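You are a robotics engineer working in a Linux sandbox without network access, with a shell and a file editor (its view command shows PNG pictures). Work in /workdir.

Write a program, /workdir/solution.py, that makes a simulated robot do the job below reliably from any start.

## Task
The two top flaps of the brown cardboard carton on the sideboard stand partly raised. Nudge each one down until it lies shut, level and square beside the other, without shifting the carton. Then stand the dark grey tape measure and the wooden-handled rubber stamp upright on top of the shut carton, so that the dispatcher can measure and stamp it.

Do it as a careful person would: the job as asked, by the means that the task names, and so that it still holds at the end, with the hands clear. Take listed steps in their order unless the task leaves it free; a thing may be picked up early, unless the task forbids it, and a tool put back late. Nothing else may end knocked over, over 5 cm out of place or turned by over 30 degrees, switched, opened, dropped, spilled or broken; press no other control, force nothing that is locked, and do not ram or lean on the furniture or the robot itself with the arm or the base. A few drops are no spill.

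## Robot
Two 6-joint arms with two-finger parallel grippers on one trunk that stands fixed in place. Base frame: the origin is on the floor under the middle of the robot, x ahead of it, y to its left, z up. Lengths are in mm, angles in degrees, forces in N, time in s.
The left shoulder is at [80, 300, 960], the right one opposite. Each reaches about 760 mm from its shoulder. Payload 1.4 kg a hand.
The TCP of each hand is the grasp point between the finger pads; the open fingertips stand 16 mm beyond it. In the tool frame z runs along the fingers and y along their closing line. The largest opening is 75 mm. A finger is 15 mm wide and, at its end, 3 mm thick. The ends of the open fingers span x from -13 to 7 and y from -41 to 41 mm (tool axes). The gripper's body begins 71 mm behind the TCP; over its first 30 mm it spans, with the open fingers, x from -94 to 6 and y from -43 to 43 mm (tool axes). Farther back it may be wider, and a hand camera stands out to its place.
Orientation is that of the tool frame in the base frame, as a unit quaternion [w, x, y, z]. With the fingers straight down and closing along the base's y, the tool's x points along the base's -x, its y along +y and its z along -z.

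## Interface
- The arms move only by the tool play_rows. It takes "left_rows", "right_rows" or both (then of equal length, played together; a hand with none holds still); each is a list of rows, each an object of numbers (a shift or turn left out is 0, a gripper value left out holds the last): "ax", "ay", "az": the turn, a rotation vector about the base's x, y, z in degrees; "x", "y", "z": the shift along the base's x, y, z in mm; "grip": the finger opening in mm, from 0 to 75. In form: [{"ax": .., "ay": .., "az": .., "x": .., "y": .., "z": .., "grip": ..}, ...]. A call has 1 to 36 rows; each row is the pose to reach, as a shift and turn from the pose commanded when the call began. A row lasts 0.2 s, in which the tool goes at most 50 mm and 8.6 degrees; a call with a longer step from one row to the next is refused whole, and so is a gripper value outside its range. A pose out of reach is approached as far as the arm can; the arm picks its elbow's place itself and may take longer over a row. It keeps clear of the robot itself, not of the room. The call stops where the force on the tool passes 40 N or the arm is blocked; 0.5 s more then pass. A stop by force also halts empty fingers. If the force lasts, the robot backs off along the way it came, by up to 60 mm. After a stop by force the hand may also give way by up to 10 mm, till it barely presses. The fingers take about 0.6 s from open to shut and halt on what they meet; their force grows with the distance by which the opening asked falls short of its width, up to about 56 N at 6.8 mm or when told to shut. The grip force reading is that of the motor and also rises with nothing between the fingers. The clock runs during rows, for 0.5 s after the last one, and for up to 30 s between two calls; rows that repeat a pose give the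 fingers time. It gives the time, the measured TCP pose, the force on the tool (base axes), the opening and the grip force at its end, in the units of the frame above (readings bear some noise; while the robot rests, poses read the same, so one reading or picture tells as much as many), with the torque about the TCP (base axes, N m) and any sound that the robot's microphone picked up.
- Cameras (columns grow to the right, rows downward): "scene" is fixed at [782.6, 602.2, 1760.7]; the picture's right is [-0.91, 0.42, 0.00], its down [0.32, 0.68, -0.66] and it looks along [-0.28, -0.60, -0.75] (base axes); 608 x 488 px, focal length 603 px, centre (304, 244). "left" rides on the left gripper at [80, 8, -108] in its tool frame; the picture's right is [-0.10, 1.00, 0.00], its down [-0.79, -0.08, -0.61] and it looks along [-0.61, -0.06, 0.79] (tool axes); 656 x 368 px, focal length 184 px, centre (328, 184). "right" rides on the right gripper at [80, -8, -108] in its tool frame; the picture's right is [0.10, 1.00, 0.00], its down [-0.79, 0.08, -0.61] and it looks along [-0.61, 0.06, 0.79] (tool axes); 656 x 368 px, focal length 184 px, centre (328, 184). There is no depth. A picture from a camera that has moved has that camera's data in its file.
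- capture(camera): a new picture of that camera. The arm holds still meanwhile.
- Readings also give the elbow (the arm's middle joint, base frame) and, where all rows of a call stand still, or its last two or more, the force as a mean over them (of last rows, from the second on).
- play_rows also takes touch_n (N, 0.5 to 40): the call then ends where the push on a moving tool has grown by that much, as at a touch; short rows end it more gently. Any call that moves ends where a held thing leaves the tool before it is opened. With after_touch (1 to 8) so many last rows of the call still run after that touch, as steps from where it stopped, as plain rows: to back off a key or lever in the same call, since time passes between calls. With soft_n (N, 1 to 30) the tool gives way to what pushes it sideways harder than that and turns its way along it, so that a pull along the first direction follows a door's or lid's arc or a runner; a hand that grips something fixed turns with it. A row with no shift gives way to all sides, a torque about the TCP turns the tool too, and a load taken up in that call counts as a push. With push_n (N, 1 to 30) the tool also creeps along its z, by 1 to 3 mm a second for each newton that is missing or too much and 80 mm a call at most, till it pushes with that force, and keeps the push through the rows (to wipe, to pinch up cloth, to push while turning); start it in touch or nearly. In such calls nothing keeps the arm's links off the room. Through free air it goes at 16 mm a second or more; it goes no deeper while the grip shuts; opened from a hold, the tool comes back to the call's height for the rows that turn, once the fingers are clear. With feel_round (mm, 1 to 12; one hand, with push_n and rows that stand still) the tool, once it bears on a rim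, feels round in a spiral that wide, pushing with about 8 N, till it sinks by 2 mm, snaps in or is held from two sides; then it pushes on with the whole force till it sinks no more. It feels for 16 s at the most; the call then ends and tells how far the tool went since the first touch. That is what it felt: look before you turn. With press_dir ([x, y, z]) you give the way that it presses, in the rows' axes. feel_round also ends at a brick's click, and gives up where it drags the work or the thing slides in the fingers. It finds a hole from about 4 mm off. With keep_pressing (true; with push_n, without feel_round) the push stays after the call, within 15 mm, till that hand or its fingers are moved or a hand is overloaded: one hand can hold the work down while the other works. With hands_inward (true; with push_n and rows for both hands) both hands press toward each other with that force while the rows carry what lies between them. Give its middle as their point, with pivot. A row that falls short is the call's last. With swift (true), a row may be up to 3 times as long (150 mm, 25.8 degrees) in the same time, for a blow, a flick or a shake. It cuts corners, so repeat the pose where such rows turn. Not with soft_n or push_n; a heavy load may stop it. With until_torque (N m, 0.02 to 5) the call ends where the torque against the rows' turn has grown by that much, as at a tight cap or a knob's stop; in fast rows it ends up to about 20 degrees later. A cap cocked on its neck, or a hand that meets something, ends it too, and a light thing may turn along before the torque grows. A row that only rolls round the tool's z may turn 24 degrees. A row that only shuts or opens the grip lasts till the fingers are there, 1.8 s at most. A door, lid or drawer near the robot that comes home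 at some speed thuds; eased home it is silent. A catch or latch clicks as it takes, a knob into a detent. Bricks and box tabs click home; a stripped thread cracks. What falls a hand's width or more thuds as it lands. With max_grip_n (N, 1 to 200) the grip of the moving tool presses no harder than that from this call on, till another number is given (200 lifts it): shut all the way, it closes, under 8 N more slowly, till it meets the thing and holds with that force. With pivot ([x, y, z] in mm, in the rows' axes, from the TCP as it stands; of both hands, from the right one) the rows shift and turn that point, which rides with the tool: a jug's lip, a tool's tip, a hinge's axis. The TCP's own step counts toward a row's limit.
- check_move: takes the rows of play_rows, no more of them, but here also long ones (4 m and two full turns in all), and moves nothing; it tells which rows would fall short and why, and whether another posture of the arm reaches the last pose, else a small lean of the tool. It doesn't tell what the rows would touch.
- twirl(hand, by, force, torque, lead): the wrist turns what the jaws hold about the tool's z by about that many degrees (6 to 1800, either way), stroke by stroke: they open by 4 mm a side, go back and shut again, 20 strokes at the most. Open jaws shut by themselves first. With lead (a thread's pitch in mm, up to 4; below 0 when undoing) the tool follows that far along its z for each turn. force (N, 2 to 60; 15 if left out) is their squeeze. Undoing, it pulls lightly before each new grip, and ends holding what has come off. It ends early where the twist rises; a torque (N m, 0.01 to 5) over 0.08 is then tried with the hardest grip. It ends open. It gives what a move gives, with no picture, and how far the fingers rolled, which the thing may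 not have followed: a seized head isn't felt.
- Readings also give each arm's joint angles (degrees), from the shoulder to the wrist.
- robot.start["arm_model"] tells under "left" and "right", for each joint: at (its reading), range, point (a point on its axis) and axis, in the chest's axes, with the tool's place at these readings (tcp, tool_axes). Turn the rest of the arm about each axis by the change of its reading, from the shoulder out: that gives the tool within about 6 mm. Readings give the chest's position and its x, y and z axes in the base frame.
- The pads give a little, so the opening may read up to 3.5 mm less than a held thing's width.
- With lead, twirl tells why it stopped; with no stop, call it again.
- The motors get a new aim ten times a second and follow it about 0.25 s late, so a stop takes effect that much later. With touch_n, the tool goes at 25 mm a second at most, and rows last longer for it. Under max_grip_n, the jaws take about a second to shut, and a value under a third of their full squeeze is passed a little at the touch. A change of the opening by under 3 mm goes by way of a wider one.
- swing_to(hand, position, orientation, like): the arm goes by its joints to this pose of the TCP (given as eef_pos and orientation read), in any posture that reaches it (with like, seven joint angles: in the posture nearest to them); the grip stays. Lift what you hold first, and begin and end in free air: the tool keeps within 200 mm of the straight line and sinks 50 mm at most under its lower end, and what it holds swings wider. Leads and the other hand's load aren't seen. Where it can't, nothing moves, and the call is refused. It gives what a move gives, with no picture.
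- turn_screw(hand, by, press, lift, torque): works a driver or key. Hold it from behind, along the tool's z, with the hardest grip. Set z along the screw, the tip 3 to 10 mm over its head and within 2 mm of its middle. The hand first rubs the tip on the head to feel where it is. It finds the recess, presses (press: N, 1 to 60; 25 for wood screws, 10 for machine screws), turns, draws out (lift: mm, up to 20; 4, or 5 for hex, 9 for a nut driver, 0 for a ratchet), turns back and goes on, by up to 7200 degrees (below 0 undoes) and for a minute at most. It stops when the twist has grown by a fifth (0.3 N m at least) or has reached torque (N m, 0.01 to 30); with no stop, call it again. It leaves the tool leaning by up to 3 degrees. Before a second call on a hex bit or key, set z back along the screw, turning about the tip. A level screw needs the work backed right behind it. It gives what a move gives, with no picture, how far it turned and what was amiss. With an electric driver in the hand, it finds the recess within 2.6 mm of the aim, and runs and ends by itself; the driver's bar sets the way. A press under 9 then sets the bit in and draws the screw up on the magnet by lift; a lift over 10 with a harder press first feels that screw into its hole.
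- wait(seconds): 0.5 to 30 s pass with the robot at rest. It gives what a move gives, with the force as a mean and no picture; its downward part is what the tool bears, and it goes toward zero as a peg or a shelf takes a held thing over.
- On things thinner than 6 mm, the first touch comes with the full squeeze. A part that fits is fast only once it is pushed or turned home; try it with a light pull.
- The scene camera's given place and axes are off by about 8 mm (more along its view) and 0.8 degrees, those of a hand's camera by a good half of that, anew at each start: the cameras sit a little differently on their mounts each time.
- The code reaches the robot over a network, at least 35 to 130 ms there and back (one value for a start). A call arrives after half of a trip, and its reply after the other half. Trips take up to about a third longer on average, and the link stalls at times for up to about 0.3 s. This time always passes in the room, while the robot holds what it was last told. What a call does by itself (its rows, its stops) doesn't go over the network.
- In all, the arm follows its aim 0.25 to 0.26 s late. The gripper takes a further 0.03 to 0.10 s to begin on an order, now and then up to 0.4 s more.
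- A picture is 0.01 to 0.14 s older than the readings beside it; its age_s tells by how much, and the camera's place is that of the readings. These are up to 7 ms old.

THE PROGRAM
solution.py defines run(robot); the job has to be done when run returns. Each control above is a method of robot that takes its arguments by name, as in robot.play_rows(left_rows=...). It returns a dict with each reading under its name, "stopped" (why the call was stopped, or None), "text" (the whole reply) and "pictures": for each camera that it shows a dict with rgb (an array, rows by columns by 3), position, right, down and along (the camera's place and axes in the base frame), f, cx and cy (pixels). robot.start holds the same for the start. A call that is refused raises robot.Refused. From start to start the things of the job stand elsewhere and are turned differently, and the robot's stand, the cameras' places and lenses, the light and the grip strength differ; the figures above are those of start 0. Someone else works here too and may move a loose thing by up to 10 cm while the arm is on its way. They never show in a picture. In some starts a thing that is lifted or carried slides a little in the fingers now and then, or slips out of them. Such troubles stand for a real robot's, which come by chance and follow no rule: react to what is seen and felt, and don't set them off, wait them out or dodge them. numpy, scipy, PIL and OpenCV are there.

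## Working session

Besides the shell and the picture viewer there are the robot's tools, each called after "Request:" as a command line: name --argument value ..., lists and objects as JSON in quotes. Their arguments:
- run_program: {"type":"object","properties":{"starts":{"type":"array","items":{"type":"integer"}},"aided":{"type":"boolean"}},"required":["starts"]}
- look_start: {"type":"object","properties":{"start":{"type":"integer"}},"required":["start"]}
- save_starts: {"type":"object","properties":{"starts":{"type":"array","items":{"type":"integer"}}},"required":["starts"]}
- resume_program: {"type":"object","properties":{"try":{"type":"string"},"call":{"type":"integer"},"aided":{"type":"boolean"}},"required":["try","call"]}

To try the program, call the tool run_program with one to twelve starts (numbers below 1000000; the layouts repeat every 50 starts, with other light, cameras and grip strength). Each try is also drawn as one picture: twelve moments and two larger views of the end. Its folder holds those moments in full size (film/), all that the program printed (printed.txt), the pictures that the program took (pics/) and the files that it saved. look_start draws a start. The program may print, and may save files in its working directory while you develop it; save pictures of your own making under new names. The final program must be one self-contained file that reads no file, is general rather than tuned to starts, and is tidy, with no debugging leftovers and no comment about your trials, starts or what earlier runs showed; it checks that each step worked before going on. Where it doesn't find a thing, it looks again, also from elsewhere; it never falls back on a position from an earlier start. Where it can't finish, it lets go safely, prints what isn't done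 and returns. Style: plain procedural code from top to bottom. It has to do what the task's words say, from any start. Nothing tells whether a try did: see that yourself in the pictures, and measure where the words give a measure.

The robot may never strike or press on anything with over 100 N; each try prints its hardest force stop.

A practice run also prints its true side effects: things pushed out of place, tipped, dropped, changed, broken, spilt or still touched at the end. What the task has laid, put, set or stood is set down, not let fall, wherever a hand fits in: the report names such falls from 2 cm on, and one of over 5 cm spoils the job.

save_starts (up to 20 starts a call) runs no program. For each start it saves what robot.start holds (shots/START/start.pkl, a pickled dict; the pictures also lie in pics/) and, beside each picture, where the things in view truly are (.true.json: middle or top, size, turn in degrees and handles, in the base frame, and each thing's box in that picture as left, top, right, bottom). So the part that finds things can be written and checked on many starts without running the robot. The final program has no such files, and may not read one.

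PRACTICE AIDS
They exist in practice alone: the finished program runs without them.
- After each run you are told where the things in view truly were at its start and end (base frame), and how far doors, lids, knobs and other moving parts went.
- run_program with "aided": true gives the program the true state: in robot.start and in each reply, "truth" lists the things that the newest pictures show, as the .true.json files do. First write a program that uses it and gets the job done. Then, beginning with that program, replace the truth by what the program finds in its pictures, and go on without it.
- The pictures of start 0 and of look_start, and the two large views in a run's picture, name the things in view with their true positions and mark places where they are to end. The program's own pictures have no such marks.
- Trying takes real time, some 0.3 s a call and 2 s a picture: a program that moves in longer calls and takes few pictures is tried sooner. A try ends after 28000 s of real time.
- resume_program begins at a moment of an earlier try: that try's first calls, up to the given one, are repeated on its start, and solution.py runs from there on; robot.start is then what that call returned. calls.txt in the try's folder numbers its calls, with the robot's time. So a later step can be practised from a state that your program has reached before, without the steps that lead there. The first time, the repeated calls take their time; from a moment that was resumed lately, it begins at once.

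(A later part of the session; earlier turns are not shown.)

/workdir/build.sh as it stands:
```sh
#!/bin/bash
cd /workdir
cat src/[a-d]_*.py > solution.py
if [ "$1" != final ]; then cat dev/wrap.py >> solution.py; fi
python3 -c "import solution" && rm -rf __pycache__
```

```bash
cd /workdir && cat src/d_job.py
```

```text
# ---------------------------------------------------------------- looking

def take_view(rig, camera):
    view = make_view(camera, {**rig["reading"], "pictures": rig["robot"].capture(camera=camera)["pictures"]})
    view.update(rig["cameras"][camera])
    return view


def locate_hand(rig, hand, view):
    """Tell by the carton where the hand and its camera truly are, and correct the view for that."""
    carton, shift = rig["carton"], rig["error"][hand][0] * [0.5, 0.5, 0.8]
    fit = best_of(fit_carton(view, carton - np.r_[shift + up * UP, 0, 0, 0], [3, 3, 6, 0.5, 0.5, 0.5],
                             ranges=(18, 14, 9, 6, 4, 3, 3)) for up in (0, -10, 10))
    view["sees_carton"] = fit.match > CARTON_MATCH and abs(carton[:3] - fit.pose[:3]).max() < 30
    shift = carton[:3] - fit.pose[:3] if view["sees_carton"] else shift
    rig["error"][hand] = shift, view["skew"]
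    shift_view(view, shift)


def look(rig, camera):
    view = take_view(rig, camera)
    if camera in SIDE:
        locate_hand(rig, camera, view)
    return view


def go_to_lookout(rig, hand, heading):
    """Hold a hand where its camera looks over the sideboard, turned inward by the heading."""
    position = arm_base(hand) + rot(SIDE[hand] * 5 * UP) @ [245.0, 0.0, 165.0]
    travel(rig, hand, inverse(hand, *within_reach(hand, position, attitude(-SIDE[hand] * heading, 33.0))))


def survey(rig, heading):
    """Find the carton and the two things with all three cameras, and set the scene camera right by the carton."""
    scene = take_view(rig, "scene")
    scene["ground"] = ground_colour(scene, None)
    seen = search_carton(scene, [30.0, 30.0])
    if seen.match > CARTON_MATCH:
        rig["carton"] = np.r_[seen.pose[:2], TABLE, seen.pose[3:]]
    poses, views = [], []
    for hand in SIDE:
        go_to_lookout(rig, hand, heading)
        view = take_view(rig, hand)
        view["ground"] = rig["cameras"][hand]["ground"] = ground_colour(view, rig["carton"])
        views.append(view)
        if rig["carton"] is None:
            fit = search_carton(view, [30.0, 30.0])
        else:
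            fit = fit_carton(view, rig["carton"], [12, 12, 5, 0.7, 2, 2], ranges=(14, 12, 9, 6, 4, 3, 3))
        if fit.match > CARTON_MATCH:
            poses.append(fit.pose)
            rig["carton"] = np.r_[np.mean(poses, 0)[:2], TABLE, fit.pose[3:]]
    if rig["carton"] is None:
        return False
    seen = best_of([seen, fit_flaps(scene, rig["carton"], [30, 30, 6, 3])])
    if seen.match > CARTON_MATCH:
        rig["carton"][3:] = seen.pose[3:]
        turn_view(scene, rot(seen.turn))
        shift_view(scene, rig["carton"][:3] - seen.pose[:3])
    rig["cameras"]["scene"] = {key: scene[key] for key in ("eye", "pivot", "axes", "ground")}
    for hand, view in zip(SIDE, views):
        locate_hand(rig, hand, view)
    for name in PARTS:
        find_in(rig, views + [scene], name)
    return True


def check_carton(rig, flaps=False):
    """Bring the carton, and its flaps if asked, up to date by the scene camera. True unless it has moved."""
    before, view = rig["carton"], look(rig, "scene")
    if flaps:
        fit = fit_flaps(view, before, [6, 6, 0.1, 2], 0.01)
    else:
        fit = fit_carton(view, before, [6, 6, 0.1, 2, 1, 1], 0.01)
    if fit.match < CARTON_MATCH + 0.15:
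        other = search_carton(view, before[4:], 0.01)
        fit = other if other.match > fit.match + 0.1 and other.support > fit.support else fit
    if fit.match < CARTON_MATCH:
        return True
    carton = np.r_[fit.pose[:2], TABLE, fit.pose[3:]]
    if abs(wrap(carton[3] - before[3])) > 90:
        carton = np.r_[carton[:3], carton[3] + 180, carton[5], carton[4]]
    stayed = length(carton[:2] - before[:2]) < 10 and abs(wrap(carton[3] - before[3])) < 4
    rig["carton"] = np.r_[(before if stayed else carton)[:4], (carton if flaps else before)[4:]]
    return stayed


def find_near(rig, camera, name, reach):
    """Find a thing within reach of where it was."""
    view, expected = look(rig, camera), rig["things"][name]
    fit = search_thing(view, name, rig["carton"], spots_near(expected, reach, max(4.0, reach / 16)), expected)
    moved = length(fit.pose[:3] - expected[:3]) > 25
    found = fit.match > (SEARCH_MATCH if moved else NEAR_MATCH)[name]
    if found:
        rig["things"][name] = fit.pose
    return found


def find_in(rig, views, name):
    """Search each view all over and round the thing's last place. Keep what the other views bear out best."""
    carton, before = rig["carton"], rig["things"].get(name)
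    regions = [standing_spots(carton)]
    if before is not None:
        regions.append(regions[0][np.argsort(length(regions[0][:, :2] - before[:2]))[:600]])
    best = SEARCH_MATCH[name]
    for view in views:
        for spots in regions:
            fit = search_thing(view, name, carton, spots)
            if fit.match < NEAR_MATCH[name]:
                continue
            second = max(search_thing(other, name, carton, spots_near(fit.pose, 24, 6), fit.pose).match
                         for other in views if other is not view)
            far = before is not None and length(fit.pose[:2] - before[:2]) > 130
            merit = fit.match + max(second - 0.5, -0.1 if second else 0) - 0.1 * far
            if merit > best:
                best, rig["things"][name] = merit, fit.pose
    return best > SEARCH_MATCH[name]


def find_anew(rig, name):
    """Draw both arms back and look for a thing with all cameras, from one lookout after another."""
    for heading in LOOKOUTS:
        for hand in SIDE:
            go_to_lookout(rig, hand, heading)
        check_carton(rig)
        if find_in(rig, [look(rig, camera) for camera in rig["cameras"]], name):
            return True
    return False


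# ---------------------------------------------------------------- the flaps

def plan_nudge(rig, flap):
    """The hand, and its poses above the flap and with its lower fingertip on the shut flap."""
    carton, side = rig["carton"], 1 if flap == 4 else -1
    slope = np.radians(np.clip(carton[flap], 0, 60))
    lever = 0.66 * FLAP * np.cos(slope)
    rise = FLAP * np.sin(slope) + 22
    along, veer, tilt, roll, ease = grid(np.arange(-110.0, 111, 22), [-30, -15, 0, 15, 30], np.arange(36.0, 85, 4),
                                         [-95, -75, -55, 55, 75, 95], [0, 8, 16])
    tips = on_carton(carton, along, side * (HALF_WIDTH - lever), CARTON_HEIGHT)
    finger = np.stack(np.broadcast_arrays(0.0, -np.sign(roll) * (WIDE / 2 + 3), 16.0), -1)[..., None]
    shut, half_shut = carton.copy(), carton.copy()
    shut[flap], half_shut[flap] = 0, carton[flap] / 2
    plans = []
    for hand in SIDE:
        heading, things = bearing(hand, tips) + veer, obstacles(rig, hand)[3:]
        low_axes, high_axes = attitude(heading, tilt, roll), attitude(heading, tilt + ease, roll)
        low, high = tips - (low_axes @ finger)[..., 0], tips + rise * UP - (high_axes @ finger)[..., 0]
        low_joints, high_joints = inverse(hand, low, low_axes), inverse(hand, high, high_axes)
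        room = np.minimum(joint_room(low_joints), joint_room(high_joints))
        for sign in (-1, 1):
            k = np.flatnonzero((room > 1) & (np.sign(roll) == sign))
            if not len(k):
                continue
            balls = hand_balls(hand, WIDE)
            rest = balls[(balls[:, 1] * sign > 0) | (balls[:, 2] < -50)]
            above = clearance(hand, high_joints[k], balls, carton_boxes(carton) + things)
            midway = clearance(hand, 0.75 * low_joints[k] + 0.25 * high_joints[k], rest, carton_boxes(half_shut))
            below = clearance(hand, low_joints[k], rest, carton_boxes(shut) + things)
            cost = (np.maximum(18 - above, 0) + 0.5 * np.maximum(15 - midway, 0) + np.maximum(20 - below, 0)
                    + 0.3 * np.maximum(10 - room[k], 0) + 0.1 * ease[k] + 0.03 * abs(along[k]) + 0.03 * tilt[k]
                    + 0.02 * abs(veer[k]))
            best = k[np.argmin(cost)]
            plans.append((cost.min(), hand, (high[best], high_axes[best]), (low[best], low_axes[best])))
    return min(plans, key=lambda plan: plan[0])[1:] if plans else None


def nudge_flap(rig, flap):
    """Press a flap down with one fingertip and ease it home."""
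    plan = plan_nudge(rig, flap)
    if plan is None:
        return
    hand, high, (low, axes) = plan
    open_fingers(rig, hand, WIDE)
    if travel(rig, hand, inverse(hand, *high)) and trim(rig, hand, *high, 8.0) and check_carton(rig):
        look(rig, hand)
        low = as_read(rig, hand, low, axes)[0]
        if slide(rig, hand, low + 16 * UP, axes, 8.0) and lower_to_rest(rig, hand, axes, low[2] - 25, 0.5):
            rig["carton"][flap] = 0.0
        slide(rig, hand, *high, 20.0)
    park(rig, hand)


def open_flaps(rig):
    """The flaps that are not shut, the one nearer to the robot first."""
    hinges = carton_corners(rig["carton"])[[2, 8], 0]
    return [flap for flap in 4 + np.argsort(hinges) if rig["carton"][flap] > SHUT_ANGLE]


def shut_flaps(rig):
    for _ in range(7):
        if not open_flaps(rig):
            break
        nudge_flap(rig, open_flaps(rig)[0])
        check_carton(rig, flaps=True)
    return not open_flaps(rig)


# ---------------------------------------------------------------- the two things

def stands_on_carton(rig, name):
    if name not in rig["things"]:
        return False
    along, across, height = (rig["things"][name][:3] - rig["carton"][:3]) @ axes_of(rig["carton"])
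    return abs(along) < HALF_LENGTH - 8 and abs(across) < HALF_WIDTH - 8 and abs(height - CARTON_HEIGHT) < 30


def tightness(gap):
    """What it costs to pass something by this gap."""
    return 0.3 * np.maximum(22 - gap, 0) ** 2 + 1e3 * (gap < 2)


def plan_places(rig, hand, name, height):
    """For each tilt in TILTS: the cost, foot and heading of the best place for a thing on the carton."""
    along, across = grid(np.arange(-96.0, 97, 12), np.arange(-55.0, 56, 11))
    spots = on_carton(rig["carton"], along, across, CARTON_HEIGHT)
    cost = 0.02 * (np.maximum(abs(along) - 70, 0) ** 2 + np.maximum(abs(across) - 35, 0) ** 2)
    other = TAPE if name == STAMP else STAMP
    if stands_on_carton(rig, other):
        apart = length(spots - rig["things"][other][:3])
        cost += 0.2 * np.maximum(115 - apart, 0) + 1e3 * (apart < 80)
    else:
        reach = length(spots - arm_base(other_hand(hand)))
        left_over = np.where(length(spots[:, None] - spots) > 110, reach, 1e3).min(1)
        cost += 0.06 * (left_over - reach.min()) + 0.3 * np.maximum(left_over - 600, 0) - 0.02 * (reach - reach.max())
    spot, veer = grid(np.arange(len(spots)), np.arange(-45.0, 46, 15))
    heading = bearing(hand, spots[spot]) + veer
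    balls, boxes = hand_balls(hand, 60.0), obstacles(rig, hand, name)
    places = []
    for tilt in TILTS:
        axes = attitude(heading, tilt)
        joints = inverse(hand, spots[spot] + height * UP, axes)
        room = np.minimum(joint_room(joints), joint_room(inverse(hand, spots[spot] + (height + 25) * UP, axes)))
        total = np.where(room > 0, cost[spot] + 0.03 * abs(veer) + 0.3 * np.maximum(10 - room, 0), 1e4)
        k = np.flatnonzero(room > 0)
        if len(k):
            total[k] += 0.5 * tightness(clearance(hand, joints[k], balls, boxes))
        best = np.argmin(total)
        places.append((total[best], spots[spot[best]], heading[best]))
    return places


def place_costs(places, tilt):
    """What each place costs a hand that took the thing with this tilt: any other tilt leans the thing."""
    lean = abs(TILTS - np.asarray(tilt)[..., None])
    return np.array([place[0] for place in places]) + 0.7 * lean + 0.1 * lean ** 2 + 1e3 * (lean > 18)


def plan_grasp(rig, name, earlier):
    """The best way to take a thing. It is direct if it serves to stand the thing on the carton."""
    thing = rig["things"][name]
    plans = []
    for hand in SIDE:
        radial = bearing(hand, thing[:3])
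        veers = np.r_[np.arange(-88.0, 89, 4), wrap(thing[3] - radial, 180)]
        veer, tilt, height = grid(veers, TILTS, GRASP_HEIGHTS[name])
        positions, axes = thing[:3] + height[:, None] * UP, attitude(radial + veer, tilt)
        joints = inverse(hand, positions, axes)
        room = np.minimum(joint_room(joints), joint_room(inverse(hand, positions + 20 * UP, axes)))
        k = np.flatnonzero(room > 0)
        if not len(k):
            continue
        heading, tilt, height = radial + veer[k], tilt[k], height[k]
        askew = abs(wrap(heading - thing[3], 180)) * (name == TAPE)
        width = 32 * np.cos(np.radians(askew)) + 62 * np.sin(np.radians(askew))
        onward = place_costs(plan_places(rig, hand, name, GRASP_HEIGHTS[name][0]), tilt).min(1)
        direct = (askew < 13) & (onward < 500)
        common = 0.5 * np.maximum(10 - room[k], 0) + 0.002 * veer[k] ** 2 + 0.05 * abs(tilt - 48)
        common += np.where(direct, onward + 0.5 * askew + 0.5 * (height - GRASP_HEIGHTS[name][0]),
                           60 + 40 * rig["turns"][name] + 0.4 * askew - 0.5 * height)
        if earlier:
            common += 12 if hand != earlier["hand"] else np.minimum(0.2 * abs(wrap(heading - earlier["heading"])), 12)
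        for opening in OPENINGS:
            gap = clearance(hand, joints[k], hand_balls(hand, opening), obstacles(rig, hand, name))
            slack = (opening - width) / 2
            cost = common + tightness(gap) + 0.2 * np.maximum(15 - slack, 0) ** 2 + 1e3 * (slack < 2)
            best = np.argmin(cost)
            plans.append({"cost": cost[best], "hand": hand, "heading": heading[best], "height": height[best],
                          "axes": axes[k[best]], "opening": opening, "direct": direct[best]})
    return min((plan for plan in plans if plan["cost"] < 1e3), key=lambda plan: plan["cost"], default=None)


def stand_off(rig, hand, position, axes, back, up, without=None):
    """A pose in reach and clear of everything, about so far behind and above a grasp."""
    radial, ahead = rot(bearing(hand, position) * UP), axes[:, 2] * [1, 1, 0] / length(axes[:2, 2])
    higher, farther, inward, lean = grid(up * np.arange(0.0, 1.1, 0.25), [-back / 2, 0, 20, 40], [0, 20, 40],
                                         np.arange(0.0, 21, 4))
    positions = (position + (up + higher)[:, None] * UP - (back + farther)[:, None] * ahead
                 - inward[:, None] * radial[:, 0] * (without is None))
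    leant = rot(-lean[:, None] * radial[:, 1]) @ axes
    joints = inverse(hand, positions, leant)
    gap = clearance(hand, joints, hand_balls(hand, opening_of(rig, hand)), obstacles(rig, hand, without))
    positions, leant = as_read(rig, hand, positions, leant)
    beyond = np.maximum(-joint_room(inverse(hand, positions, leant)), 0)
    best = np.argmin(0.3 * higher + 0.2 * abs(farther) + 0.25 * inward + lean + tightness(gap - 5) + 200 * beyond)
    return positions[best], leant[best]


def approach(rig, name):
    """Bring the open fingers round a thing, looking again at each stage. Gives the plan, or None."""
    plan = None
    for _ in range(4):
        earlier, plan = plan, plan_grasp(rig, name, plan)
        if plan is None:
            return None
        hand, axes = plan["hand"], plan["axes"]
        park(rig, other_hand(hand))
        viewpoint = stand_off(rig, hand, rig["things"][name][:3] + 50 * UP, axes, 80, 62)
        at, frame = rig["aim"][hand]
        if earlier and length(at - viewpoint[0]) < 45 and length(rotvec(viewpoint[1] @ frame.T)) < 20:
            break
        if not travel(rig, hand, inverse(hand, *viewpoint)):
            return None
        check_carton(rig)
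        if not find_near(rig, hand, name, 120.0):
            return None
    else:
        return None
    open_fingers(rig, hand, plan["opening"])
    above = stand_off(rig, hand, rig["things"][name][:3] + plan["height"] * UP, axes, 20, 42, name)
    for stage in ("above", "round"):
        foot = rig["things"][name][:3]
        pose = above if stage == "above" else as_read(rig, hand, foot + (plan["height"] + 3) * UP, axes)
        arrived = slide(rig, hand, *pose) and trim(rig, hand, *pose, 5.0)
        if not (arrived and find_near(rig, hand, name, 20.0) and length(rig["things"][name][:3] - foot) < 25):
            slide(rig, hand, *above)
            slide(rig, hand, *viewpoint)
            return None
    trim(rig, hand, *as_read(rig, hand, rig["things"][name][:3] + plan["height"] * UP, axes), 3.5)
    return plan


def holds(rig, hand):
    return opening_of(rig, hand) > 10


def let_go(rig, plan, name, hold):
    """Open the fingers and draw them back off the thing, to where the camera sees it."""
    hand = plan["hand"]
    position, axes = true_pose(rig, hand)
    turned = axes @ hold[1]
    rig["things"][name] = np.r_[position + axes @ hold[0], np.degrees(np.arctan2(turned[1, 0], turned[0, 0]))]
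    open_fingers(rig, hand, np.clip(opening_of(rig, hand) + 22, 52, WIDE))
    slide(rig, hand, *stand_off(rig, hand, position, axes, 25, 38, name), 12.0)
    slide(rig, hand, *stand_off(rig, hand, position, axes, 80, 62), 25.0)


def set_down(rig, hand, position, axes):
    """From well above, lower what the hand holds till it rests, with the hand near that pose."""
    position, axes = as_read(rig, hand, position, axes)
    miss = position - pose_of(rig, hand)[0]
    if length(miss[:2]) > 6 and not slide(rig, hand, rig["aim"][hand][0] + miss * [1, 1, 0], axes):
        return False
    height = pose_of(rig, hand)[0][2] - position[2]
    if height > 20 and not slide(rig, hand, rig["aim"][hand][0] - (height - 16) * UP, axes, 6.0):
        return False
    return holds(rig, hand) and lower_to_rest(rig, hand, axes, position[2] - 30, 3.0) and holds(rig, hand)


def turn_in_place(rig, plan, name, hold, frame):
    """Set the thing down close by, turned and placed so that the next grasp is easy."""
    hand, thing = plan["hand"], rig["things"][name]
    dx, dy, turn = grid(np.arange(-45.0, 46, 15), np.arange(-60.0, 61, 15), np.arange(-90.0, 91, 6))
    feet = thing[:3] + np.stack([dx, dy, 0 * dx], -1)
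    axes = rot(turn[:, None] * UP) @ frame
    boxes = obstacles(rig, hand, name)
    cost = 0.15 * np.hypot(dx, dy) + 0.05 * abs(turn) + 1e3 * (feet[:, 0] < min(thing[0], 520))
    for share, opening in ((0.35, 35.0), (0.7, 35.0), (1.0, 60.0)):
        between = rot(share * turn[:, None] * UP) @ frame
        joints = inverse(hand, thing[:3] + share * (feet - thing[:3]) - between @ hold[0] + 10 * UP, between)
        cost += tightness(clearance(hand, joints, hand_balls(hand, opening), boxes))
        cost += 3 * np.maximum(-joint_room(joints), 0)
    cost += tightness(gaps(feet + 70 * UP, 38, boxes))
    veer = wrap(thing[3] + turn - bearing(hand, feet), 180) * (name == TAPE)
    joints = inverse(hand, feet + plan["height"] * UP, attitude(bearing(hand, feet) + veer, 57.0))
    cost += (0.3 * abs(veer) + 2 * np.maximum(8 - joint_room(joints), 0)
             + tightness(clearance(hand, joints, hand_balls(hand, WIDE), boxes) - 5))
    best = np.argmin(cost)
    position = feet[best] - axes[best] @ hold[0]
    return (slide(rig, hand, *as_read(rig, hand, position + (20 + SAG) * UP, axes[best]))
            and set_down(rig, hand, position, axes[best]))


def carry(rig, hand, name, hold, position, axes):
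    """Bring what the hand holds to well above a pose. False if it doesn't get there or is lost on the way."""
    load = name, np.vstack([part[::3] for part in PARTS[name]]) @ hold[1].T + hold[0]
    over = within_reach(hand, *as_read(rig, hand, position + (35 + SAG) * UP, axes))
    return holds(rig, hand) and travel(rig, hand, inverse(hand, *over), load) and holds(rig, hand)


def carry_to_carton(rig, plan, name, hold, frame):
    hand = plan["hand"]
    tilt, heading = np.degrees([np.arccos(-frame[2, 2]), np.arctan2(frame[1, 2], frame[0, 2])])
    for _ in range(3):
        places = plan_places(rig, hand, name, plan["height"])
        best = np.argmin(place_costs(places, tilt))
        _, foot, way = places[best]
        axes = attitude(way, tilt if abs(TILTS[best] - tilt) < 2 else TILTS[best]) @ attitude(heading, tilt).T @ frame
        position = foot - axes @ hold[0]
        if carry(rig, hand, name, hold, position, axes):
            if look(rig, hand)["sees_carton"] or check_carton(rig):
                return set_down(rig, hand, position, axes)
        elif holds(rig, hand):
            check_carton(rig)
        else:
            break
    return False


def move_thing(rig, plan, name):
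    """Take the thing between the fingers to the carton, or else to where it is easier to take. False if lost.

    hold is the thing's foot and its axes, in the tool's axes.
    """
    hand = plan["hand"]
    width = move_fingers(rig, hand, 0.0)
    (position, frame), thing = true_pose(rig, hand), rig["things"][name]
    if name == TAPE and width < 36:
        thing[3] = np.degrees(np.arctan2(frame[1, 2], frame[0, 2]))
    hold = (thing[:3] - position) @ frame * [1, 0, 1], frame.T @ axes_of(thing)
    direct = plan["direct"] and width < 38
    rig["turns"][name] += not direct
    aim, axes = rig["aim"][hand]
    done = (holds(rig, hand) and slide(rig, hand, aim + (25 + SAG) * UP, axes) and holds(rig, hand)
            and (carry_to_carton if direct else turn_in_place)(rig, plan, name, hold, frame))
    if not done and carry(rig, hand, name, hold, position, frame):
        set_down(rig, hand, position, frame)
    elif not done and holds(rig, hand):
        lower_to_rest(rig, hand, rig["aim"][hand][1], TABLE + 20, 3.0)
    let_go(rig, plan, name, hold)
    return done


def stand_on_carton(rig, name):
    """True once the thing has been seen standing on the carton."""
    seen = name in rig["things"] or find_anew(rig, name)
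    for _ in range(7):
        if not seen or stands_on_carton(rig, name):
            break
        plan = approach(rig, name)
        seen = plan and move_thing(rig, plan, name) and find_near(rig, plan["hand"], name, 40.0)
        seen = seen or find_anew(rig, name)
    return seen and stands_on_carton(rig, name)


def still_on_carton(rig, name):
    return (stands_on_carton(rig, name) and (find_near(rig, "scene", name, 20.0) or find_anew(rig, name))
            and stands_on_carton(rig, name))


# ---------------------------------------------------------------- the job

def do_job(rig):
    """Gives a list of what is not done."""
    for hand in SIDE:
        raise_hand(rig, hand, TABLE + 100)
    if not any(survey(rig, heading) for heading in LOOKOUTS):
        return ["the carton was not found"]
    if not shut_flaps(rig):
        return ["a flap is not shut, so nothing was stood on the carton"]
    missing = [TAPE, STAMP]
    for _ in range(2):
        placed = [name for name in PARTS if name not in missing or stand_on_carton(rig, name)]
        for hand in SIDE:
            park(rig, hand)
        check_carton(rig, flaps=True)
        missing = [name for name in PARTS if not (name in placed and still_on_carton(rig, name))]
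        if not missing:
            break
    return ["a flap is not shut"] * bool(open_flaps(rig)) + [f"the {name} is not seen standing on the carton"
                                                             for name in missing]


def stand_clear(rig, hand):
    """Set down whatever the hand still holds and draw the arm back."""
    if holds(rig, hand) and opening_of(rig, hand) < min(OPENINGS) - 4:
        lower_to_rest(rig, hand, rig["aim"][hand][1], TABLE + 20, 3.0)
        open_fingers(rig, hand, WIDE)
        raise_hand(rig, hand, pose_of(rig, hand)[0][2] + 80)
    park(rig, hand)


def run(robot):
    rig = {"robot": robot, "reading": robot.start, "carton": None, "things": {}, "turns": {name: 0 for name in PARTS},
           "cameras": {camera: {} for camera in (*SIDE, "scene")},
           "aim": {hand: read_pose(robot.start, hand) for hand in SIDE},
           "error": {hand: (np.zeros(3), np.eye(3)) for hand in SIDE}}
    try:
        not_done = do_job(rig)
    except robot.Refused as refusal:
        not_done = [f"the job was broken off, as the robot refused a move ({refusal})"]
    for hand in SIDE:
        try:
            stand_clear(rig, hand)
        except robot.Refused:
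            not_done.append(f"the {hand} hand could not be drawn back")
    for what in not_done:
        print(f"Not done: {what}.")
```

```bash
cd /workdir && sed -i 's/low\[2\] - 25, 0.5)/low[2] - 25, 0.8)/' src/d_job.py && ./build.sh && tail -60 solution.py && cat dev/sum.py && cat dev/lg.sh
```

```text
class _Robot:
    def __init__(s, r): s.r = r; s.start = r.start; s.Refused = r.Refused; s.note(r.start)
    def note(s, out):
        for t in out.get("truth") or []:
            _S["truth"][t["name"]] = t
        _S["clock"] = out.get("clock", _S["clock"])
    def __getattr__(s, name):
        f = getattr(s.r, name)
        def g(**k):
            out = f(**k); _S["n"] += 1; s.note(out)
            if name == "play_rows":
                for h in SIDE:
                    if h + "_rows" in k:
                        _w(".", h[0], len(k[h + "_rows"]), "->", np.array(out[h + "_eef_pos"]), _short(read_pose(out, h)[1]), "F", np.array(out[h + "_contact_force"]), "T", out[h+"_ft_torque"], "o", out[h + "_opening"], "g", out[h + "_gripper_force"], ("STOP " + str(out["stopped"])) if out["stopped"] else "", [l for l in out["text"].splitlines() if "sound" in l.lower() or "hear" in l.lower()] or "", _held(out, h))
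                _S["last"] = out
            elif name == "capture":
                _S["npic"] += 1
                _w("capture", k, "pic", _S["npic"])
                _pk.dump({"camera": k["camera"], "reading": {**_S.get("last", s.start), "pictures": out["pictures"]}, "truth": dict(_S["truth"]), "rig": {a: b for a, b in _S.get("rig", {}).items() if a not in ("robot", "reading")}}, open("cap%03d.pkl" % _S["npic"], "wb"))
            return out
        return g
def _held(out, h):
    p, R = read_pose(out, h)
    for n in (TAPE, STAMP):
        t = _S["truth"].get(n)
        if t and out[h + "_opening"] < 45 and length(np.array(t["centre"]) - p) < 70:
            return "HELD %s z%d t%s" % (((np.array(t["centre"]) - p) @ R).round(), t["centre"][2], t.get("tilt"))
    return str([_S["truth"][n].get("now") for n in _S["truth"] if "flap" in n] or "") if _S.get("rig") and _S["rig"]["carton"] is not None and _S["rig"]["carton"][4:].max() > 6 else ""
def _truth():
    T = _S["truth"]; o = []
    for n in ("untaped carton", TAPE, STAMP):
        if n in T: o.append("%s %s y%.0f t%s" % (n.split()[-1], np.array(T[n]["centre"]), T[n].get("yaw", 0), T[n].get("tilt")))
    o += [str(T[n].get("now")) for n in T if "flap" in n]
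    return " | ".join(o)
def _logged(name, state):
    f = globals()[name]
    def g(*a, **k):
        rig = a[0] if isinstance(a[0], dict) and "aim" in a[0] else None
        if rig: _S["rig"] = rig
        _w(name, *[_short(x) for x in a[1:]]); _S["depth"] += 1; t = _time.process_time()
        try: r = f(*a, **k)
        finally: _S["depth"] -= 1
        if name == "look" and a[1] in SIDE: _w("error", _short(rig["error"][a[1]]))
        _w(name, "=>", _short(r), "cpu %.1f" % (_time.process_time() - t))
        if state and rig:
            _w("   BELIEF", _short(rig["carton"]), _short(rig["things"]))
            if _S["truth"]: _w("   TRUTH ", _truth())
        return r
    globals()[name] = g
for _n in "survey check_carton find_near find_in find_anew let_go check_hold".split():
    if _n in globals(): _logged(_n, True)
for _n in "search_thing search_carton fit_flaps plan_nudge nudge_flap plan_grasp approach set_down turn_in_place carry_to_carton stand_on_carton lower_to_rest park travel trim move_fingers raise_hand move_thing look".split():
    if _n in globals(): _logged(_n, False)
_run = run
def run(robot):
    _S["log"] = open("log.txt", "w"); _S["truth"] = {}; _S["n"] = 0; _S["npic"] = 0
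    try: _run(_Robot(robot))
    except Exception:
        _w(_tb.format_exc()); print(_tb.format_exc()[-600:])
    print("clock %.0f calls %d" % (_S["clock"], _S["n"]))
import sys,re,glob,numpy as np
# compact trace: plans, grips, and every change of the true state
for d in sys.argv[1:]:
    out=[];last={};mute=False
    for l in open(d+'/log.txt'):
        m=re.match(r'\[\s*(\d+)\s+[\d.]+\]\s*(.*)',l)
        if not m: out.append(l.strip());continue
        n,t=m.groups()
        if t.startswith('TRUTH'):
            for k,v,y,ti in re.findall(r'(\w+) \[([^\]]*)\] y(-?\d+) t(\w+)',t):
                v=np.array(v.split()+[y,ti],float)
                if k in last and abs(v-last[k]).max()>1.5: out.append(f"<{k[:2]}@{n} {' '.join('%d'%x for x in v-last[k])}>")
                if k not in last or abs(v-last[k]).max()>1.5: last[k]=v
        elif t.startswith('approach =>'):
            m=re.search(r'hand=(\w).*opening=(\d+).*direct=(\w)',t); out.append('A:'+('/'.join(m.groups()) if m else 'None'))
        elif t.startswith('find_in'): mute='=>' not in t; out+=['LOST'] if 'False' in t and not mute else []
        elif t.startswith('search_thing =>') and not mute: out.append(re.search(r'(\.\d+), [-\d.]+\) cpu',t).group(1))
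        elif t.startswith('move_fingers =>'): out.append('g%.0f'%float(t.split()[2]))
        elif 'STOP' in t: out.append(f'STOP@{n}:'+t.split('STOP')[1][:40])
        elif re.match(r'\w+ => (False|None)',t) and t.split()[0] not in('nudge_flap','let_go','stand_on_carton','raise_hand'): out.append(f'!{t.split()[0]}@{n}')
        elif t.startswith('nudge_flap') and '=>' not in t: out.append('F')
        elif t.startswith('find_anew') and '=>' not in t: out.append(f'ANEW@{n}')
        if 'sees_carton=False' in t: out.append(f'nc{n}')
        if t.startswith('INJECT'): out.append(re.sub(r'[ .]+',' ',t))
        if 'heard' in t: out.append(f'*{n}')
    print(d.split('/')[-1],' '.join(out))
#!/bin/bash
# lg.sh dir from to
awk -v a=$2 -v b=$3 '{n=substr($0,2,3)+0} n>=a&&n<=b' /workdir/runs/$1/log.txt | grep -vE "BELIEF|=> True|search_thing [tr]|fit_flaps \[|find_near [lr]|plan_grasp [tr]|park [lr]|hold_of [lr]|grip [lr]|check_carton \{" | sed -E 's/ +/ /g; s/ T \[[^]]*\]//; s/ g [0-9.]+//; s/ cpu.*//; s/^\[ ?([0-9]+) [0-9.]+\]/\1/; s/\{.camera.: //' | cut -c1-170
```

Request:
run_program --starts '[410,2100,2151,2202,2253,2304,2355,2406,2457,2508,2559,2611]'

```text
start 410: the program ran to its end; ended at 138 s after 85 calls; force stops 0; side effects: none; picture: runs/013_start410/film.png
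truly, at the start (base frame, mm): untaped carton front flap middle [638.0, -64.0, 1076.0], turned to 34.8 degrees (shut 0.0, open 170.0); untaped carton back flap middle [626.0, 54.0, 1076.0], turned to 34.9 degrees (shut 0.0, open 170.0); tape measure middle [486.0, -319.0, 953.0], turned -54.0 degrees; untaped carton middle [632.0, -5.0, 983.0], turned 6.0 degrees; rubber stamp middle [517.0, 325.0, 959.0], turned 98.0 degrees; right case latch middle [437.0, 527.0, 934.0], turned to 100.0 degrees (shut 0.0, open 100.0); pin box middle [557.0, 38.0, 954.0], turned 6.0 degrees; tool case middle [560.0, 615.0, 937.0], turned -90.0 degrees; hex socket middle [650.0, 540.0, 936.0], turned -90.0 degrees; left case latch middle [437.0, 703.0, 934.0], turned to 100.0 degrees (shut 0.0, open 100.0)
truly, at the end (base frame, mm): untaped carton front flap middle [637.0, -55.0, 1048.0], turned to -0.0 degrees (shut 0.0, open 170.0); untaped carton back flap middle [627.0, 45.0, 1048.0], turned to -0.0 degrees (shut 0.0, open 170.0); tape measure middle [595.0, -52.0, 1083.0], turned 23.0 degrees; untaped carton middle [632.0, -5.0, 983.0], turned 6.0 degrees; rubber stamp middle [561.0, 31.0, 1089.0], turned 67.0 degrees; hex socket middle [650.0, 540.0, 936.0], turned -90.0 degrees
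truly, parts that move: untaped carton front flap turns from 0 (shut) to 170 (open) degrees: 34.8 at the start, -0 to 34.8 on the way, -0 at the end; untaped carton back flap turns from 0 (shut) to 170 (open) degrees: 34.9 at the start, -0 to 34.9 on the way, -0 at the end; right case latch turns from 0 (shut) to 100 (open) degrees: 100 at the start, 100 to 100 on the way, 100 at the end; left case latch turns from 0 (shut) to 100 (open) degrees: 100 at the start, 100 to 100 on the way, 100 at the end; tool case lid turns from 180 (shut) to 0 (open) degrees: -0 at the start, -0 to -0 on the way, -0 at the end
clock 138 calls 85

start 2100: the program ran to its end; ended at 173 s after 109 calls; force stops 0; side effects: tape measure tipped; picture: runs/013_start2100/film.png
truly, at the start (base frame, mm): untaped carton front flap middle [537.0, 101.0, 1076.0], turned to 34.8 degrees (shut 0.0, open 170.0); untaped carton back flap middle [653.0, 77.0, 1076.0], turned to 34.9 degrees (shut 0.0, open 170.0); tape measure middle [502.0, -208.0, 953.0], turned 104.0 degrees; untaped carton middle [595.0, 89.0, 983.0], turned -101.0 degrees; rubber stamp middle [528.0, 357.0, 959.0], turned 177.0 degrees; right case latch middle [437.0, 577.0, 934.0], turned to 100.0 degrees (shut 0.0, open 100.0); pin box middle [658.0, 148.0, 954.0], turned -101.0 degrees
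truly, at the end (base frame, mm): untaped carton front flap middle [546.0, 99.0, 1048.0], turned to -0.0 degrees (shut 0.0, open 170.0); untaped carton back flap middle [645.0, 79.0, 1048.0], turned to -0.0 degrees (shut 0.0, open 170.0); tape measure middle [476.0, -66.0, 936.0], turned 176.0 degrees; untaped carton middle [595.0, 89.0, 983.0], turned -101.0 degrees; rubber stamp middle [566.0, 125.0, 1089.0], turned 150.0 degrees; right case latch middle [437.0, 577.0, 934.0], turned to 100.0 degrees (shut 0.0, open 100.0); hex socket middle [620.0, 560.0, 936.0], turned -90.0 degrees
truly, parts that move: untaped carton front flap turns from 0 (shut) to 170 (open) degrees: 34.8 at the start, -0 to 34.8 on the way, -0 at the end; untaped carton back flap turns from 0 (shut) to 170 (open) degrees: 34.9 at the start, -0 to 34.9 on the way, -0 at the end; right case latch turns from 0 (shut) to 100 (open) degrees: 100 at the start, 100 to 100 on the way, 100 at the end; tool case lid turns from 180 (shut) to 0 (open) degrees: -0 at the start, -0 to -0 on the way, -0 at the end
Not done: the tape measure is not seen standing on the carton.
clock 173 calls 109

start 2151: the program ran to its end; ended at 193 s after 117 calls; force stops 0; side effects: none; picture: runs/013_start2151/film.png
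truly, at the start (base frame, mm): untaped carton front flap middle [566.0, -67.0, 1076.0], turned to 34.8 degrees (shut 0.0, open 170.0); untaped carton back flap middle [484.0, 19.0, 1076.0], turned to 34.9 degrees (shut 0.0, open 170.0); tape measure middle [510.0, -281.0, 953.0], turned -73.0 degrees; untaped carton middle [525.0, -24.0, 983.0], turned 43.0 degrees; rubber stamp middle [694.0, 261.0, 959.0], turned 100.0 degrees; pin box middle [440.0, -36.0, 954.0], turned 43.0 degrees; bolt box middle [527.0, 47.0, 954.0], turned 43.0 degrees; right case latch middle [537.0, 577.0, 934.0], turned to 100.0 degrees (shut 0.0, open 100.0); fourth sideboard door middle [421.0, 280.0, 477.0], turned to 0.0 degrees (shut 0.0, open 100.0)
truly, at the end (base frame, mm): untaped carton front flap middle [560.0, -61.0, 1048.0], turned to -0.0 degrees (shut 0.0, open 170.0); untaped carton back flap middle [490.0, 13.0, 1048.0], turned to -0.0 degrees (shut 0.0, open 170.0); tape measure middle [535.0, -61.0, 1083.0], turned 27.0 degrees; untaped carton middle [525.0, -24.0, 983.0], turned 43.0 degrees; rubber stamp middle [554.0, 44.0, 1089.0], turned 76.0 degrees; right case latch middle [537.0, 577.0, 934.0], turned to 100.0 degrees (shut 0.0, open 100.0)
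truly, parts that move: untaped carton front flap turns from 0 (shut) to 170 (open) degrees: 34.8 at the start, -0 to 34.8 on the way, -0 at the end; untaped carton back flap turns from 0 (shut) to 170 (open) degrees: 34.9 at the start, -0 to 34.9 on the way, -0 at the end; right case latch turns from 0 (shut) to 100 (open) degrees: 100 at the start, 100 to 100 on the way, 100 at the end; fourth sideboard door turns from 0 (shut) to 100 (open) degrees: 0 at the start, 0 to 0 on the way, 0 at the end
clock 192 calls 117

start 2202: the program ran to its end; ended at 171 s after 110 calls; force stops 0; side effects: none; picture: runs/013_start2202/film.png
truly, at the start (base frame, mm): untaped carton front flap middle [586.0, 36.0, 1076.0], turned to 34.8 degrees (shut 0.0, open 170.0); untaped carton back flap middle [468.0, 22.0, 1076.0], turned to 34.9 degrees (shut 0.0, open 170.0); tape measure middle [681.0, -323.0, 953.0], turned 91.0 degrees; untaped carton middle [527.0, 29.0, 983.0], turned 96.0 degrees; rubber stamp middle [497.0, 333.0, 959.0], turned 84.0 degrees; bolt box middle [472.0, 73.0, 954.0], turned 96.0 degrees; pin box middle [485.0, -46.0, 954.0], turned 96.0 degrees; right case latch middle [537.0, 577.0, 934.0], turned to 100.0 degrees (shut 0.0, open 100.0); fourth sideboard door middle [421.0, 280.0, 477.0], turned to 0.0 degrees (shut 0.0, open 100.0)
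truly, at the end (base frame, mm): untaped carton front flap middle [577.0, 35.0, 1048.0], turned to -0.0 degrees (shut 0.0, open 170.0); untaped carton back flap middle [477.0, 23.0, 1048.0], turned to -0.0 degrees (shut 0.0, open 170.0); tape measure middle [547.0, -36.0, 1083.0], turned 28.0 degrees; untaped carton middle [527.0, 29.0, 983.0], turned 96.0 degrees; rubber stamp middle [512.0, 66.0, 1089.0], turned 53.0 degrees
truly, parts that move: untaped carton front flap turns from 0 (shut) to 170 (open) degrees: 34.8 at the start, -0 to 34.8 on the way, -0 at the end; untaped carton back flap turns from 0 (shut) to 170 (open) degrees: 34.9 at the start, -0 to 34.9 on the way, -0 at the end; right case latch turns from 0 (shut) to 100 (open) degrees: 100 at the start, 100 to 100 on the way, 100 at the end; fourth sideboard door turns from 0 (shut) to 100 (open) degrees: 0 at the start, 0 to 0 on the way, 0 at the end; left case latch turns from 0 (shut) to 100 (open) degrees: 100 at the start, 100 to 100 on the way, 100 at the end
clock 171 calls 110

start 2253: the program ran to its end; ended at 192 s after 130 calls; force stops 0; side effects: none; picture: runs/013_start2253/film.png
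truly, at the start (base frame, mm): untaped carton front flap middle [528.0, 2.0, 1076.0], turned to 34.8 degrees (shut 0.0, open 170.0); untaped carton back flap middle [424.0, -54.0, 1076.0], turned to 34.9 degrees (shut 0.0, open 170.0); tape measure middle [685.0, -146.0, 953.0], turned 168.0 degrees; untaped carton middle [476.0, -26.0, 983.0], turned 118.0 degrees; rubber stamp middle [445.0, 265.0, 959.0], turned 146.0 degrees; bolt box middle [408.0, -6.0, 954.0], turned 118.0 degrees; right case latch middle [487.0, 627.0, 934.0], turned to 100.0 degrees (shut 0.0, open 100.0); pin box middle [465.0, -111.0, 954.0], turned 118.0 degrees
truly, at the end (base frame, mm): untaped carton front flap middle [520.0, -2.0, 1048.0], turned to -0.0 degrees (shut 0.0, open 170.0); untaped carton back flap middle [432.0, -50.0, 1048.0], turned to -0.0 degrees (shut 0.0, open 170.0); tape measure middle [551.0, -64.0, 1083.0], turned -156.0 degrees; untaped carton middle [476.0, -26.0, 983.0], turned 118.0 degrees; rubber stamp middle [440.0, -15.0, 1089.0], turned 110.0 degrees; right case latch middle [487.0, 627.0, 934.0], turned to 100.0 degrees (shut 0.0, open 100.0)
truly, parts that move: untaped carton front flap turns from 0 (shut) to 170 (open) degrees: 34.8 at the start, -0 to 34.8 on the way, -0 at the end; untaped carton back flap turns from 0 (shut) to 170 (open) degrees: 34.9 at the start, -0 to 34.9 on the way, -0 at the end; right case latch turns from 0 (shut) to 100 (open) degrees: 100 at the start, 100 to 100 on the way, 100 at the end
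clock 192 calls 130

start 2304: the program ran to its end; ended at 141 s after 87 calls; force stops 0; side effects: none; picture: runs/013_start2304/film.png
truly, at the start (base frame, mm): untaped carton front flap middle [752.0, 41.0, 1076.0], turned to 34.8 degrees (shut 0.0, open 170.0); untaped carton back flap middle [634.0, 43.0, 1076.0], turned to 34.9 degrees (shut 0.0, open 170.0); tape measure middle [449.0, -148.0, 953.0], turned 136.0 degrees; untaped carton middle [693.0, 42.0, 983.0], turned 89.0 degrees; rubber stamp middle [582.0, 214.0, 959.0], turned 0.0 degrees; right case latch middle [487.0, 627.0, 934.0], turned to 100.0 degrees (shut 0.0, open 100.0); bolt box middle [644.0, 93.0, 954.0], turned 89.0 degrees
truly, at the end (base frame, mm): untaped carton front flap middle [744.0, 41.0, 1048.0], turned to -0.0 degrees (shut 0.0, open 170.0); untaped carton back flap middle [643.0, 43.0, 1048.0], turned to -0.0 degrees (shut 0.0, open 170.0); tape measure middle [656.0, 114.0, 1083.0], turned 163.0 degrees; untaped carton middle [693.0, 42.0, 983.0], turned 89.0 degrees; rubber stamp middle [642.0, 11.0, 1089.0], turned 11.0 degrees; bolt box middle [644.0, 93.0, 954.0], turned 89.0 degrees
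truly, parts that move: untaped carton front flap turns from 0 (shut) to 170 (open) degrees: 34.8 at the start, -0 to 34.8 on the way, -0 at the end; untaped carton back flap turns from 0 (shut) to 170 (open) degrees: 34.9 at the start, -0 to 34.9 on the way, -0 at the end; right case latch turns from 0 (shut) to 100 (open) degrees: 100 at the start, 100 to 100 on the way, 100 at the end
clock 141 calls 87

start 2355: the program ran to its end; ended at 146 s after 88 calls; force stops 0; side effects: none; picture: runs/013_start2355/film.png
truly, at the start (base frame, mm): untaped carton front flap middle [579.0, -39.0, 1076.0], turned to 34.8 degrees (shut 0.0, open 170.0); untaped carton back flap middle [507.0, 55.0, 1076.0], turned to 34.9 degrees (shut 0.0, open 170.0); tape measure middle [583.0, -315.0, 953.0], turned 39.0 degrees; untaped carton middle [543.0, 8.0, 983.0], turned 37.0 degrees; rubber stamp middle [536.0, 246.0, 959.0], turned 157.0 degrees; bolt box middle [553.0, 78.0, 954.0], turned 37.0 degrees; right case latch middle [537.0, 577.0, 934.0], turned to 100.0 degrees (shut 0.0, open 100.0); fourth sideboard door middle [421.0, 280.0, 477.0], turned to 0.0 degrees (shut 0.0, open 100.0)
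truly, at the end (base frame, mm): untaped carton front flap middle [573.0, -32.0, 1048.0], turned to -0.0 degrees (shut 0.0, open 170.0); untaped carton back flap middle [513.0, 48.0, 1048.0], turned to -0.0 degrees (shut 0.0, open 170.0); tape measure middle [534.0, -35.0, 1083.0], turned 28.0 degrees; untaped carton middle [543.0, 8.0, 983.0], turned 37.0 degrees; rubber stamp middle [577.0, 81.0, 1089.0], turned 140.0 degrees
truly, parts that move: untaped carton front flap turns from 0 (shut) to 170 (open) degrees: 34.8 at the start, -0 to 34.8 on the way, -0 at the end; untaped carton back flap turns from 0 (shut) to 170 (open) degrees: 34.9 at the start, -0 to 34.9 on the way, -0 at the end; right case latch turns from 0 (shut) to 100 (open) degrees: 100 at the start, 100 to 100 on the way, 100 at the end; fourth sideboard door turns from 0 (shut) to 100 (open) degrees: 0 at the start, 0 to 0 on the way, 0 at the end
clock 145 calls 88

start 2406: the program ran to its end; ended at 139 s after 82 calls; force stops 0; side effects: none; picture: runs/013_start2406/film.png
truly, at the start (base frame, mm): untaped carton front flap middle [611.0, 35.0, 1076.0], turned to 34.8 degrees (shut 0.0, open 170.0); untaped carton back flap middle [493.0, 17.0, 1076.0], turned to 34.9 degrees (shut 0.0, open 170.0); tape measure middle [441.0, -226.0, 953.0], turned -146.0 degrees; untaped carton middle [552.0, 26.0, 983.0], turned 98.0 degrees; rubber stamp middle [698.0, 302.0, 959.0], turned -168.0 degrees; bolt box middle [495.0, 68.0, 954.0], turned 98.0 degrees; right case latch middle [487.0, 627.0, 934.0], turned to 100.0 degrees (shut 0.0, open 100.0); pin box middle [513.0, -51.0, 954.0], turned 98.0 degrees
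truly, at the end (base frame, mm): untaped carton front flap middle [602.0, 33.0, 1048.0], turned to -0.0 degrees (shut 0.0, open 170.0); untaped carton back flap middle [502.0, 19.0, 1048.0], turned to -0.0 degrees (shut 0.0, open 170.0); tape measure middle [565.0, -46.0, 1083.0], turned -155.0 degrees; untaped carton middle [552.0, 26.0, 983.0], turned 98.0 degrees; rubber stamp middle [568.0, 79.0, 1089.0], turned 169.0 degrees; right case latch middle [487.0, 627.0, 934.0], turned to 100.0 degrees (shut 0.0, open 100.0)
truly, parts that move: untaped carton front flap turns from 0 (shut) to 170 (open) degrees: 34.8 at the start, -0 to 34.8 on the way, -0 at the end; untaped carton back flap turns from 0 (shut) to 170 (open) degrees: 34.9 at the start, -0 to 34.9 on the way, -0 at the end; right case latch turns from 0 (shut) to 100 (open) degrees: 100 at the start, 100 to 100 on the way, 100 at the end; tool case lid turns from 180 (shut) to 0 (open) degrees: -0 at the start, -0 to -0 on the way, -0 at the end
clock 138 calls 82

start 2457: the program ran to its end; ended at 212 s after 139 calls; force stops 0; side effects: none; picture: runs/013_start2457/film.png
truly, at the start (base frame, mm): untaped carton front flap middle [752.0, 54.0, 1076.0], turned to 34.8 degrees (shut 0.0, open 170.0); untaped carton back flap middle [636.0, 26.0, 1076.0], turned to 34.9 degrees (shut 0.0, open 170.0); tape measure middle [636.0, -192.0, 953.0], turned -75.0 degrees; untaped carton middle [694.0, 40.0, 983.0], turned 104.0 degrees; rubber stamp middle [493.0, 255.0, 959.0], turned 149.0 degrees; right case latch middle [537.0, 577.0, 934.0], turned to 100.0 degrees (shut 0.0, open 100.0); bolt box middle [633.0, 76.0, 954.0], turned 104.0 degrees; fourth sideboard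 door middle [421.0, 280.0, 477.0], turned to 0.0 degrees (shut 0.0, open 100.0)
truly, at the end (base frame, mm): untaped carton front flap middle [743.0, 52.0, 1048.0], turned to -0.0 degrees (shut 0.0, open 170.0); untaped carton back flap middle [645.0, 28.0, 1048.0], turned to -0.0 degrees (shut 0.0, open 170.0); tape measure middle [659.0, -49.0, 1083.0], turned 24.0 degrees; untaped carton middle [694.0, 40.0, 983.0], turned 104.0 degrees; rubber stamp middle [639.0, 98.0, 1089.0], turned 135.0 degrees
truly, parts that move: untaped carton front flap turns from 0 (shut) to 170 (open) degrees: 34.8 at the start, -0 to 34.8 on the way, -0 at the end; untaped carton back flap turns from 0 (shut) to 170 (open) degrees: 34.9 at the start, -0 to 34.9 on the way, -0 at the end; right case latch turns from 0 (shut) to 100 (open) degrees: 100 at the start, 100 to 100 on the way, 100 at the end; fourth sideboard door turns from 0 (shut) to 100 (open) degrees: 0 at the start, 0 to 0 on the way, 0 at the end
clock 212 calls 139

start 2508: the program ran to its end; ended at 143 s after 90 calls; force stops 0; side effects: none; picture: runs/013_start2508/film.png
truly, at the start (base frame, mm): untaped carton front flap middle [533.0, 104.0, 1076.0], turned to 34.8 degrees (shut 0.0, open 170.0); untaped carton back flap middle [499.0, -10.0, 1076.0], turned to 34.9 degrees (shut 0.0, open 170.0); tape measure middle [569.0, -339.0, 953.0], turned -1.0 degrees; untaped carton middle [516.0, 47.0, 983.0], turned 163.0 degrees; rubber stamp middle [505.0, 230.0, 959.0], turned 146.0 degrees; right case latch middle [487.0, 527.0, 934.0], turned to 100.0 degrees (shut 0.0, open 100.0); bolt box middle [454.0, 14.0, 954.0], turned 163.0 degrees; pin box middle [568.0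, -21.0, 954.0], turned 163.0 degrees; hex socket middle [670.0, 510.0, 936.0], turned -90.0 degrees
truly, at the end (base frame, mm): untaped carton front flap middle [531.0, 95.0, 1048.0], turned to -0.0 degrees (shut 0.0, open 170.0); untaped carton back flap middle [501.0, -1.0, 1048.0], turned to -0.0 degrees (shut 0.0, open 170.0); tape measure middle [531.0, 15.0, 1083.0], turned 34.0 degrees; untaped carton middle [516.0, 47.0, 983.0], turned 163.0 degrees; rubber stamp middle [465.0, 97.0, 1089.0], turned 145.0 degrees; right case latch middle [487.0, 527.0, 934.0], turned to 100.0 degrees (shut 0.0, open 100.0); hex socket middle [670.0, 510.0, 936.0], turned -90.0 degrees
truly, parts that move: untaped carton front flap turns from 0 (shut) to 170 (open) degrees: 34.8 at the start, -0 to 34.8 on the way, -0 at the end; untaped carton back flap turns from 0 (shut) to 170 (open) degrees: 34.9 at the start, -0 to 34.9 on the way, -0 at the end; right case latch turns from 0 (shut) to 100 (open) degrees: 100 at the start, 100 to 100 on the way, 100 at the end
clock 143 calls 90

start 2559: the program ran to its end; ended at 143 s after 88 calls; force stops 0; side effects: none; picture: runs/013_start2559/film.png
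truly, at the start (base frame, mm): untaped carton front flap middle [507.0, 60.0, 1076.0], turned to 34.8 degrees (shut 0.0, open 170.0); untaped carton back flap middle [555.0, -48.0, 1076.0], turned to 34.9 degrees (shut 0.0, open 170.0); tape measure middle [494.0, -230.0, 953.0], turned -37.0 degrees; untaped carton middle [531.0, 6.0, 983.0], turned -156.0 degrees; rubber stamp middle [649.0, 248.0, 959.0], turned -126.0 degrees; right case latch middle [487.0, 627.0, 934.0], turned to 100.0 degrees (shut 0.0, open 100.0); pin box middle [615.0, -12.0, 954.0], turned -156.0 degrees
truly, at the end (base frame, mm): untaped carton front flap middle [511.0, 52.0, 1048.0], turned to -0.0 degrees (shut 0.0, open 170.0); untaped carton back flap middle [551.0, -40.0, 1048.0], turned to -0.0 degrees (shut 0.0, open 170.0); tape measure middle [539.0, -23.0, 1083.0], turned 31.0 degrees; untaped carton middle [531.0, 6.0, 983.0], turned -156.0 degrees; rubber stamp middle [586.0, 72.0, 1089.0], turned -144.0 degrees
truly, parts that move: untaped carton front flap turns from 0 (shut) to 170 (open) degrees: 34.8 at the start, -0 to 34.8 on the way, -0 at the end; untaped carton back flap turns from 0 (shut) to 170 (open) degrees: 34.9 at the start, -0 to 34.9 on the way, -0 at the end; right case latch turns from 0 (shut) to 100 (open) degrees: 100 at the start, 100 to 100 on the way, 100 at the end
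clock 143 calls 88

start 2611: the program ran to its end; ended at 139 s after 88 calls; force stops 0; side effects: none; picture: runs/013_start2611/film.png
truly, at the start (base frame, mm): untaped carton front flap middle [495.0, 136.0, 1076.0], turned to 34.8 degrees (shut 0.0, open 170.0); untaped carton back flap middle [537.0, 24.0, 1076.0], turned to 34.9 degrees (shut 0.0, open 170.0); tape measure middle [554.0, -164.0, 953.0], turned 126.0 degrees; untaped carton middle [516.0, 80.0, 983.0], turned -159.0 degrees; rubber stamp middle [395.0, 290.0, 959.0], turned 6.0 degrees; right case latch middle [437.0, 527.0, 934.0], turned to 100.0 degrees (shut 0.0, open 100.0); pin box middle [599.0, 58.0, 954.0], turned -159.0 degrees; tool case middle [560.0, 615.0, 937.0], turned -90.0 degrees; left case latch middle [437.0, 703.0, 934.0], turned to 100.0 degrees (shut 0.0, open 100.0)
truly, at the end (base frame, mm): untaped carton front flap middle [512.0, 130.0, 1048.0], turned to -0.0 degrees (shut 0.0, open 170.0); untaped carton back flap middle [557.0, 40.0, 1048.0], turned to -0.0 degrees (shut 0.0, open 170.0); tape measure middle [537.0, 50.0, 1083.0], turned -144.0 degrees; untaped carton middle [535.0, 85.0, 983.0], turned -154.0 degrees; rubber stamp middle [587.0, 149.0, 1089.0], turned -8.0 degrees; hex socket middle [650.0, 540.0, 936.0], turned -90.0 degrees; tool case middle [560.0, 615.0, 937.0], turned -90.0 degrees
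truly, parts that move: untaped carton front flap turns from 0 (shut) to 170 (open) degrees: 34.8 at the start, -0 to 34.8 on the way, -0 at the end; untaped carton back flap turns from 0 (shut) to 170 (open) degrees: 34.9 at the start, -0 to 34.9 on the way, -0 at the end; right case latch turns from 0 (shut) to 100 (open) degrees: 100 at the start, 100 to 100 on the way, 100 at the end; left case latch turns from 0 (shut) to 100 (open) degrees: 100 at the start, 100 to 100 on the way, 100 at the end
clock 138 calls 88
```

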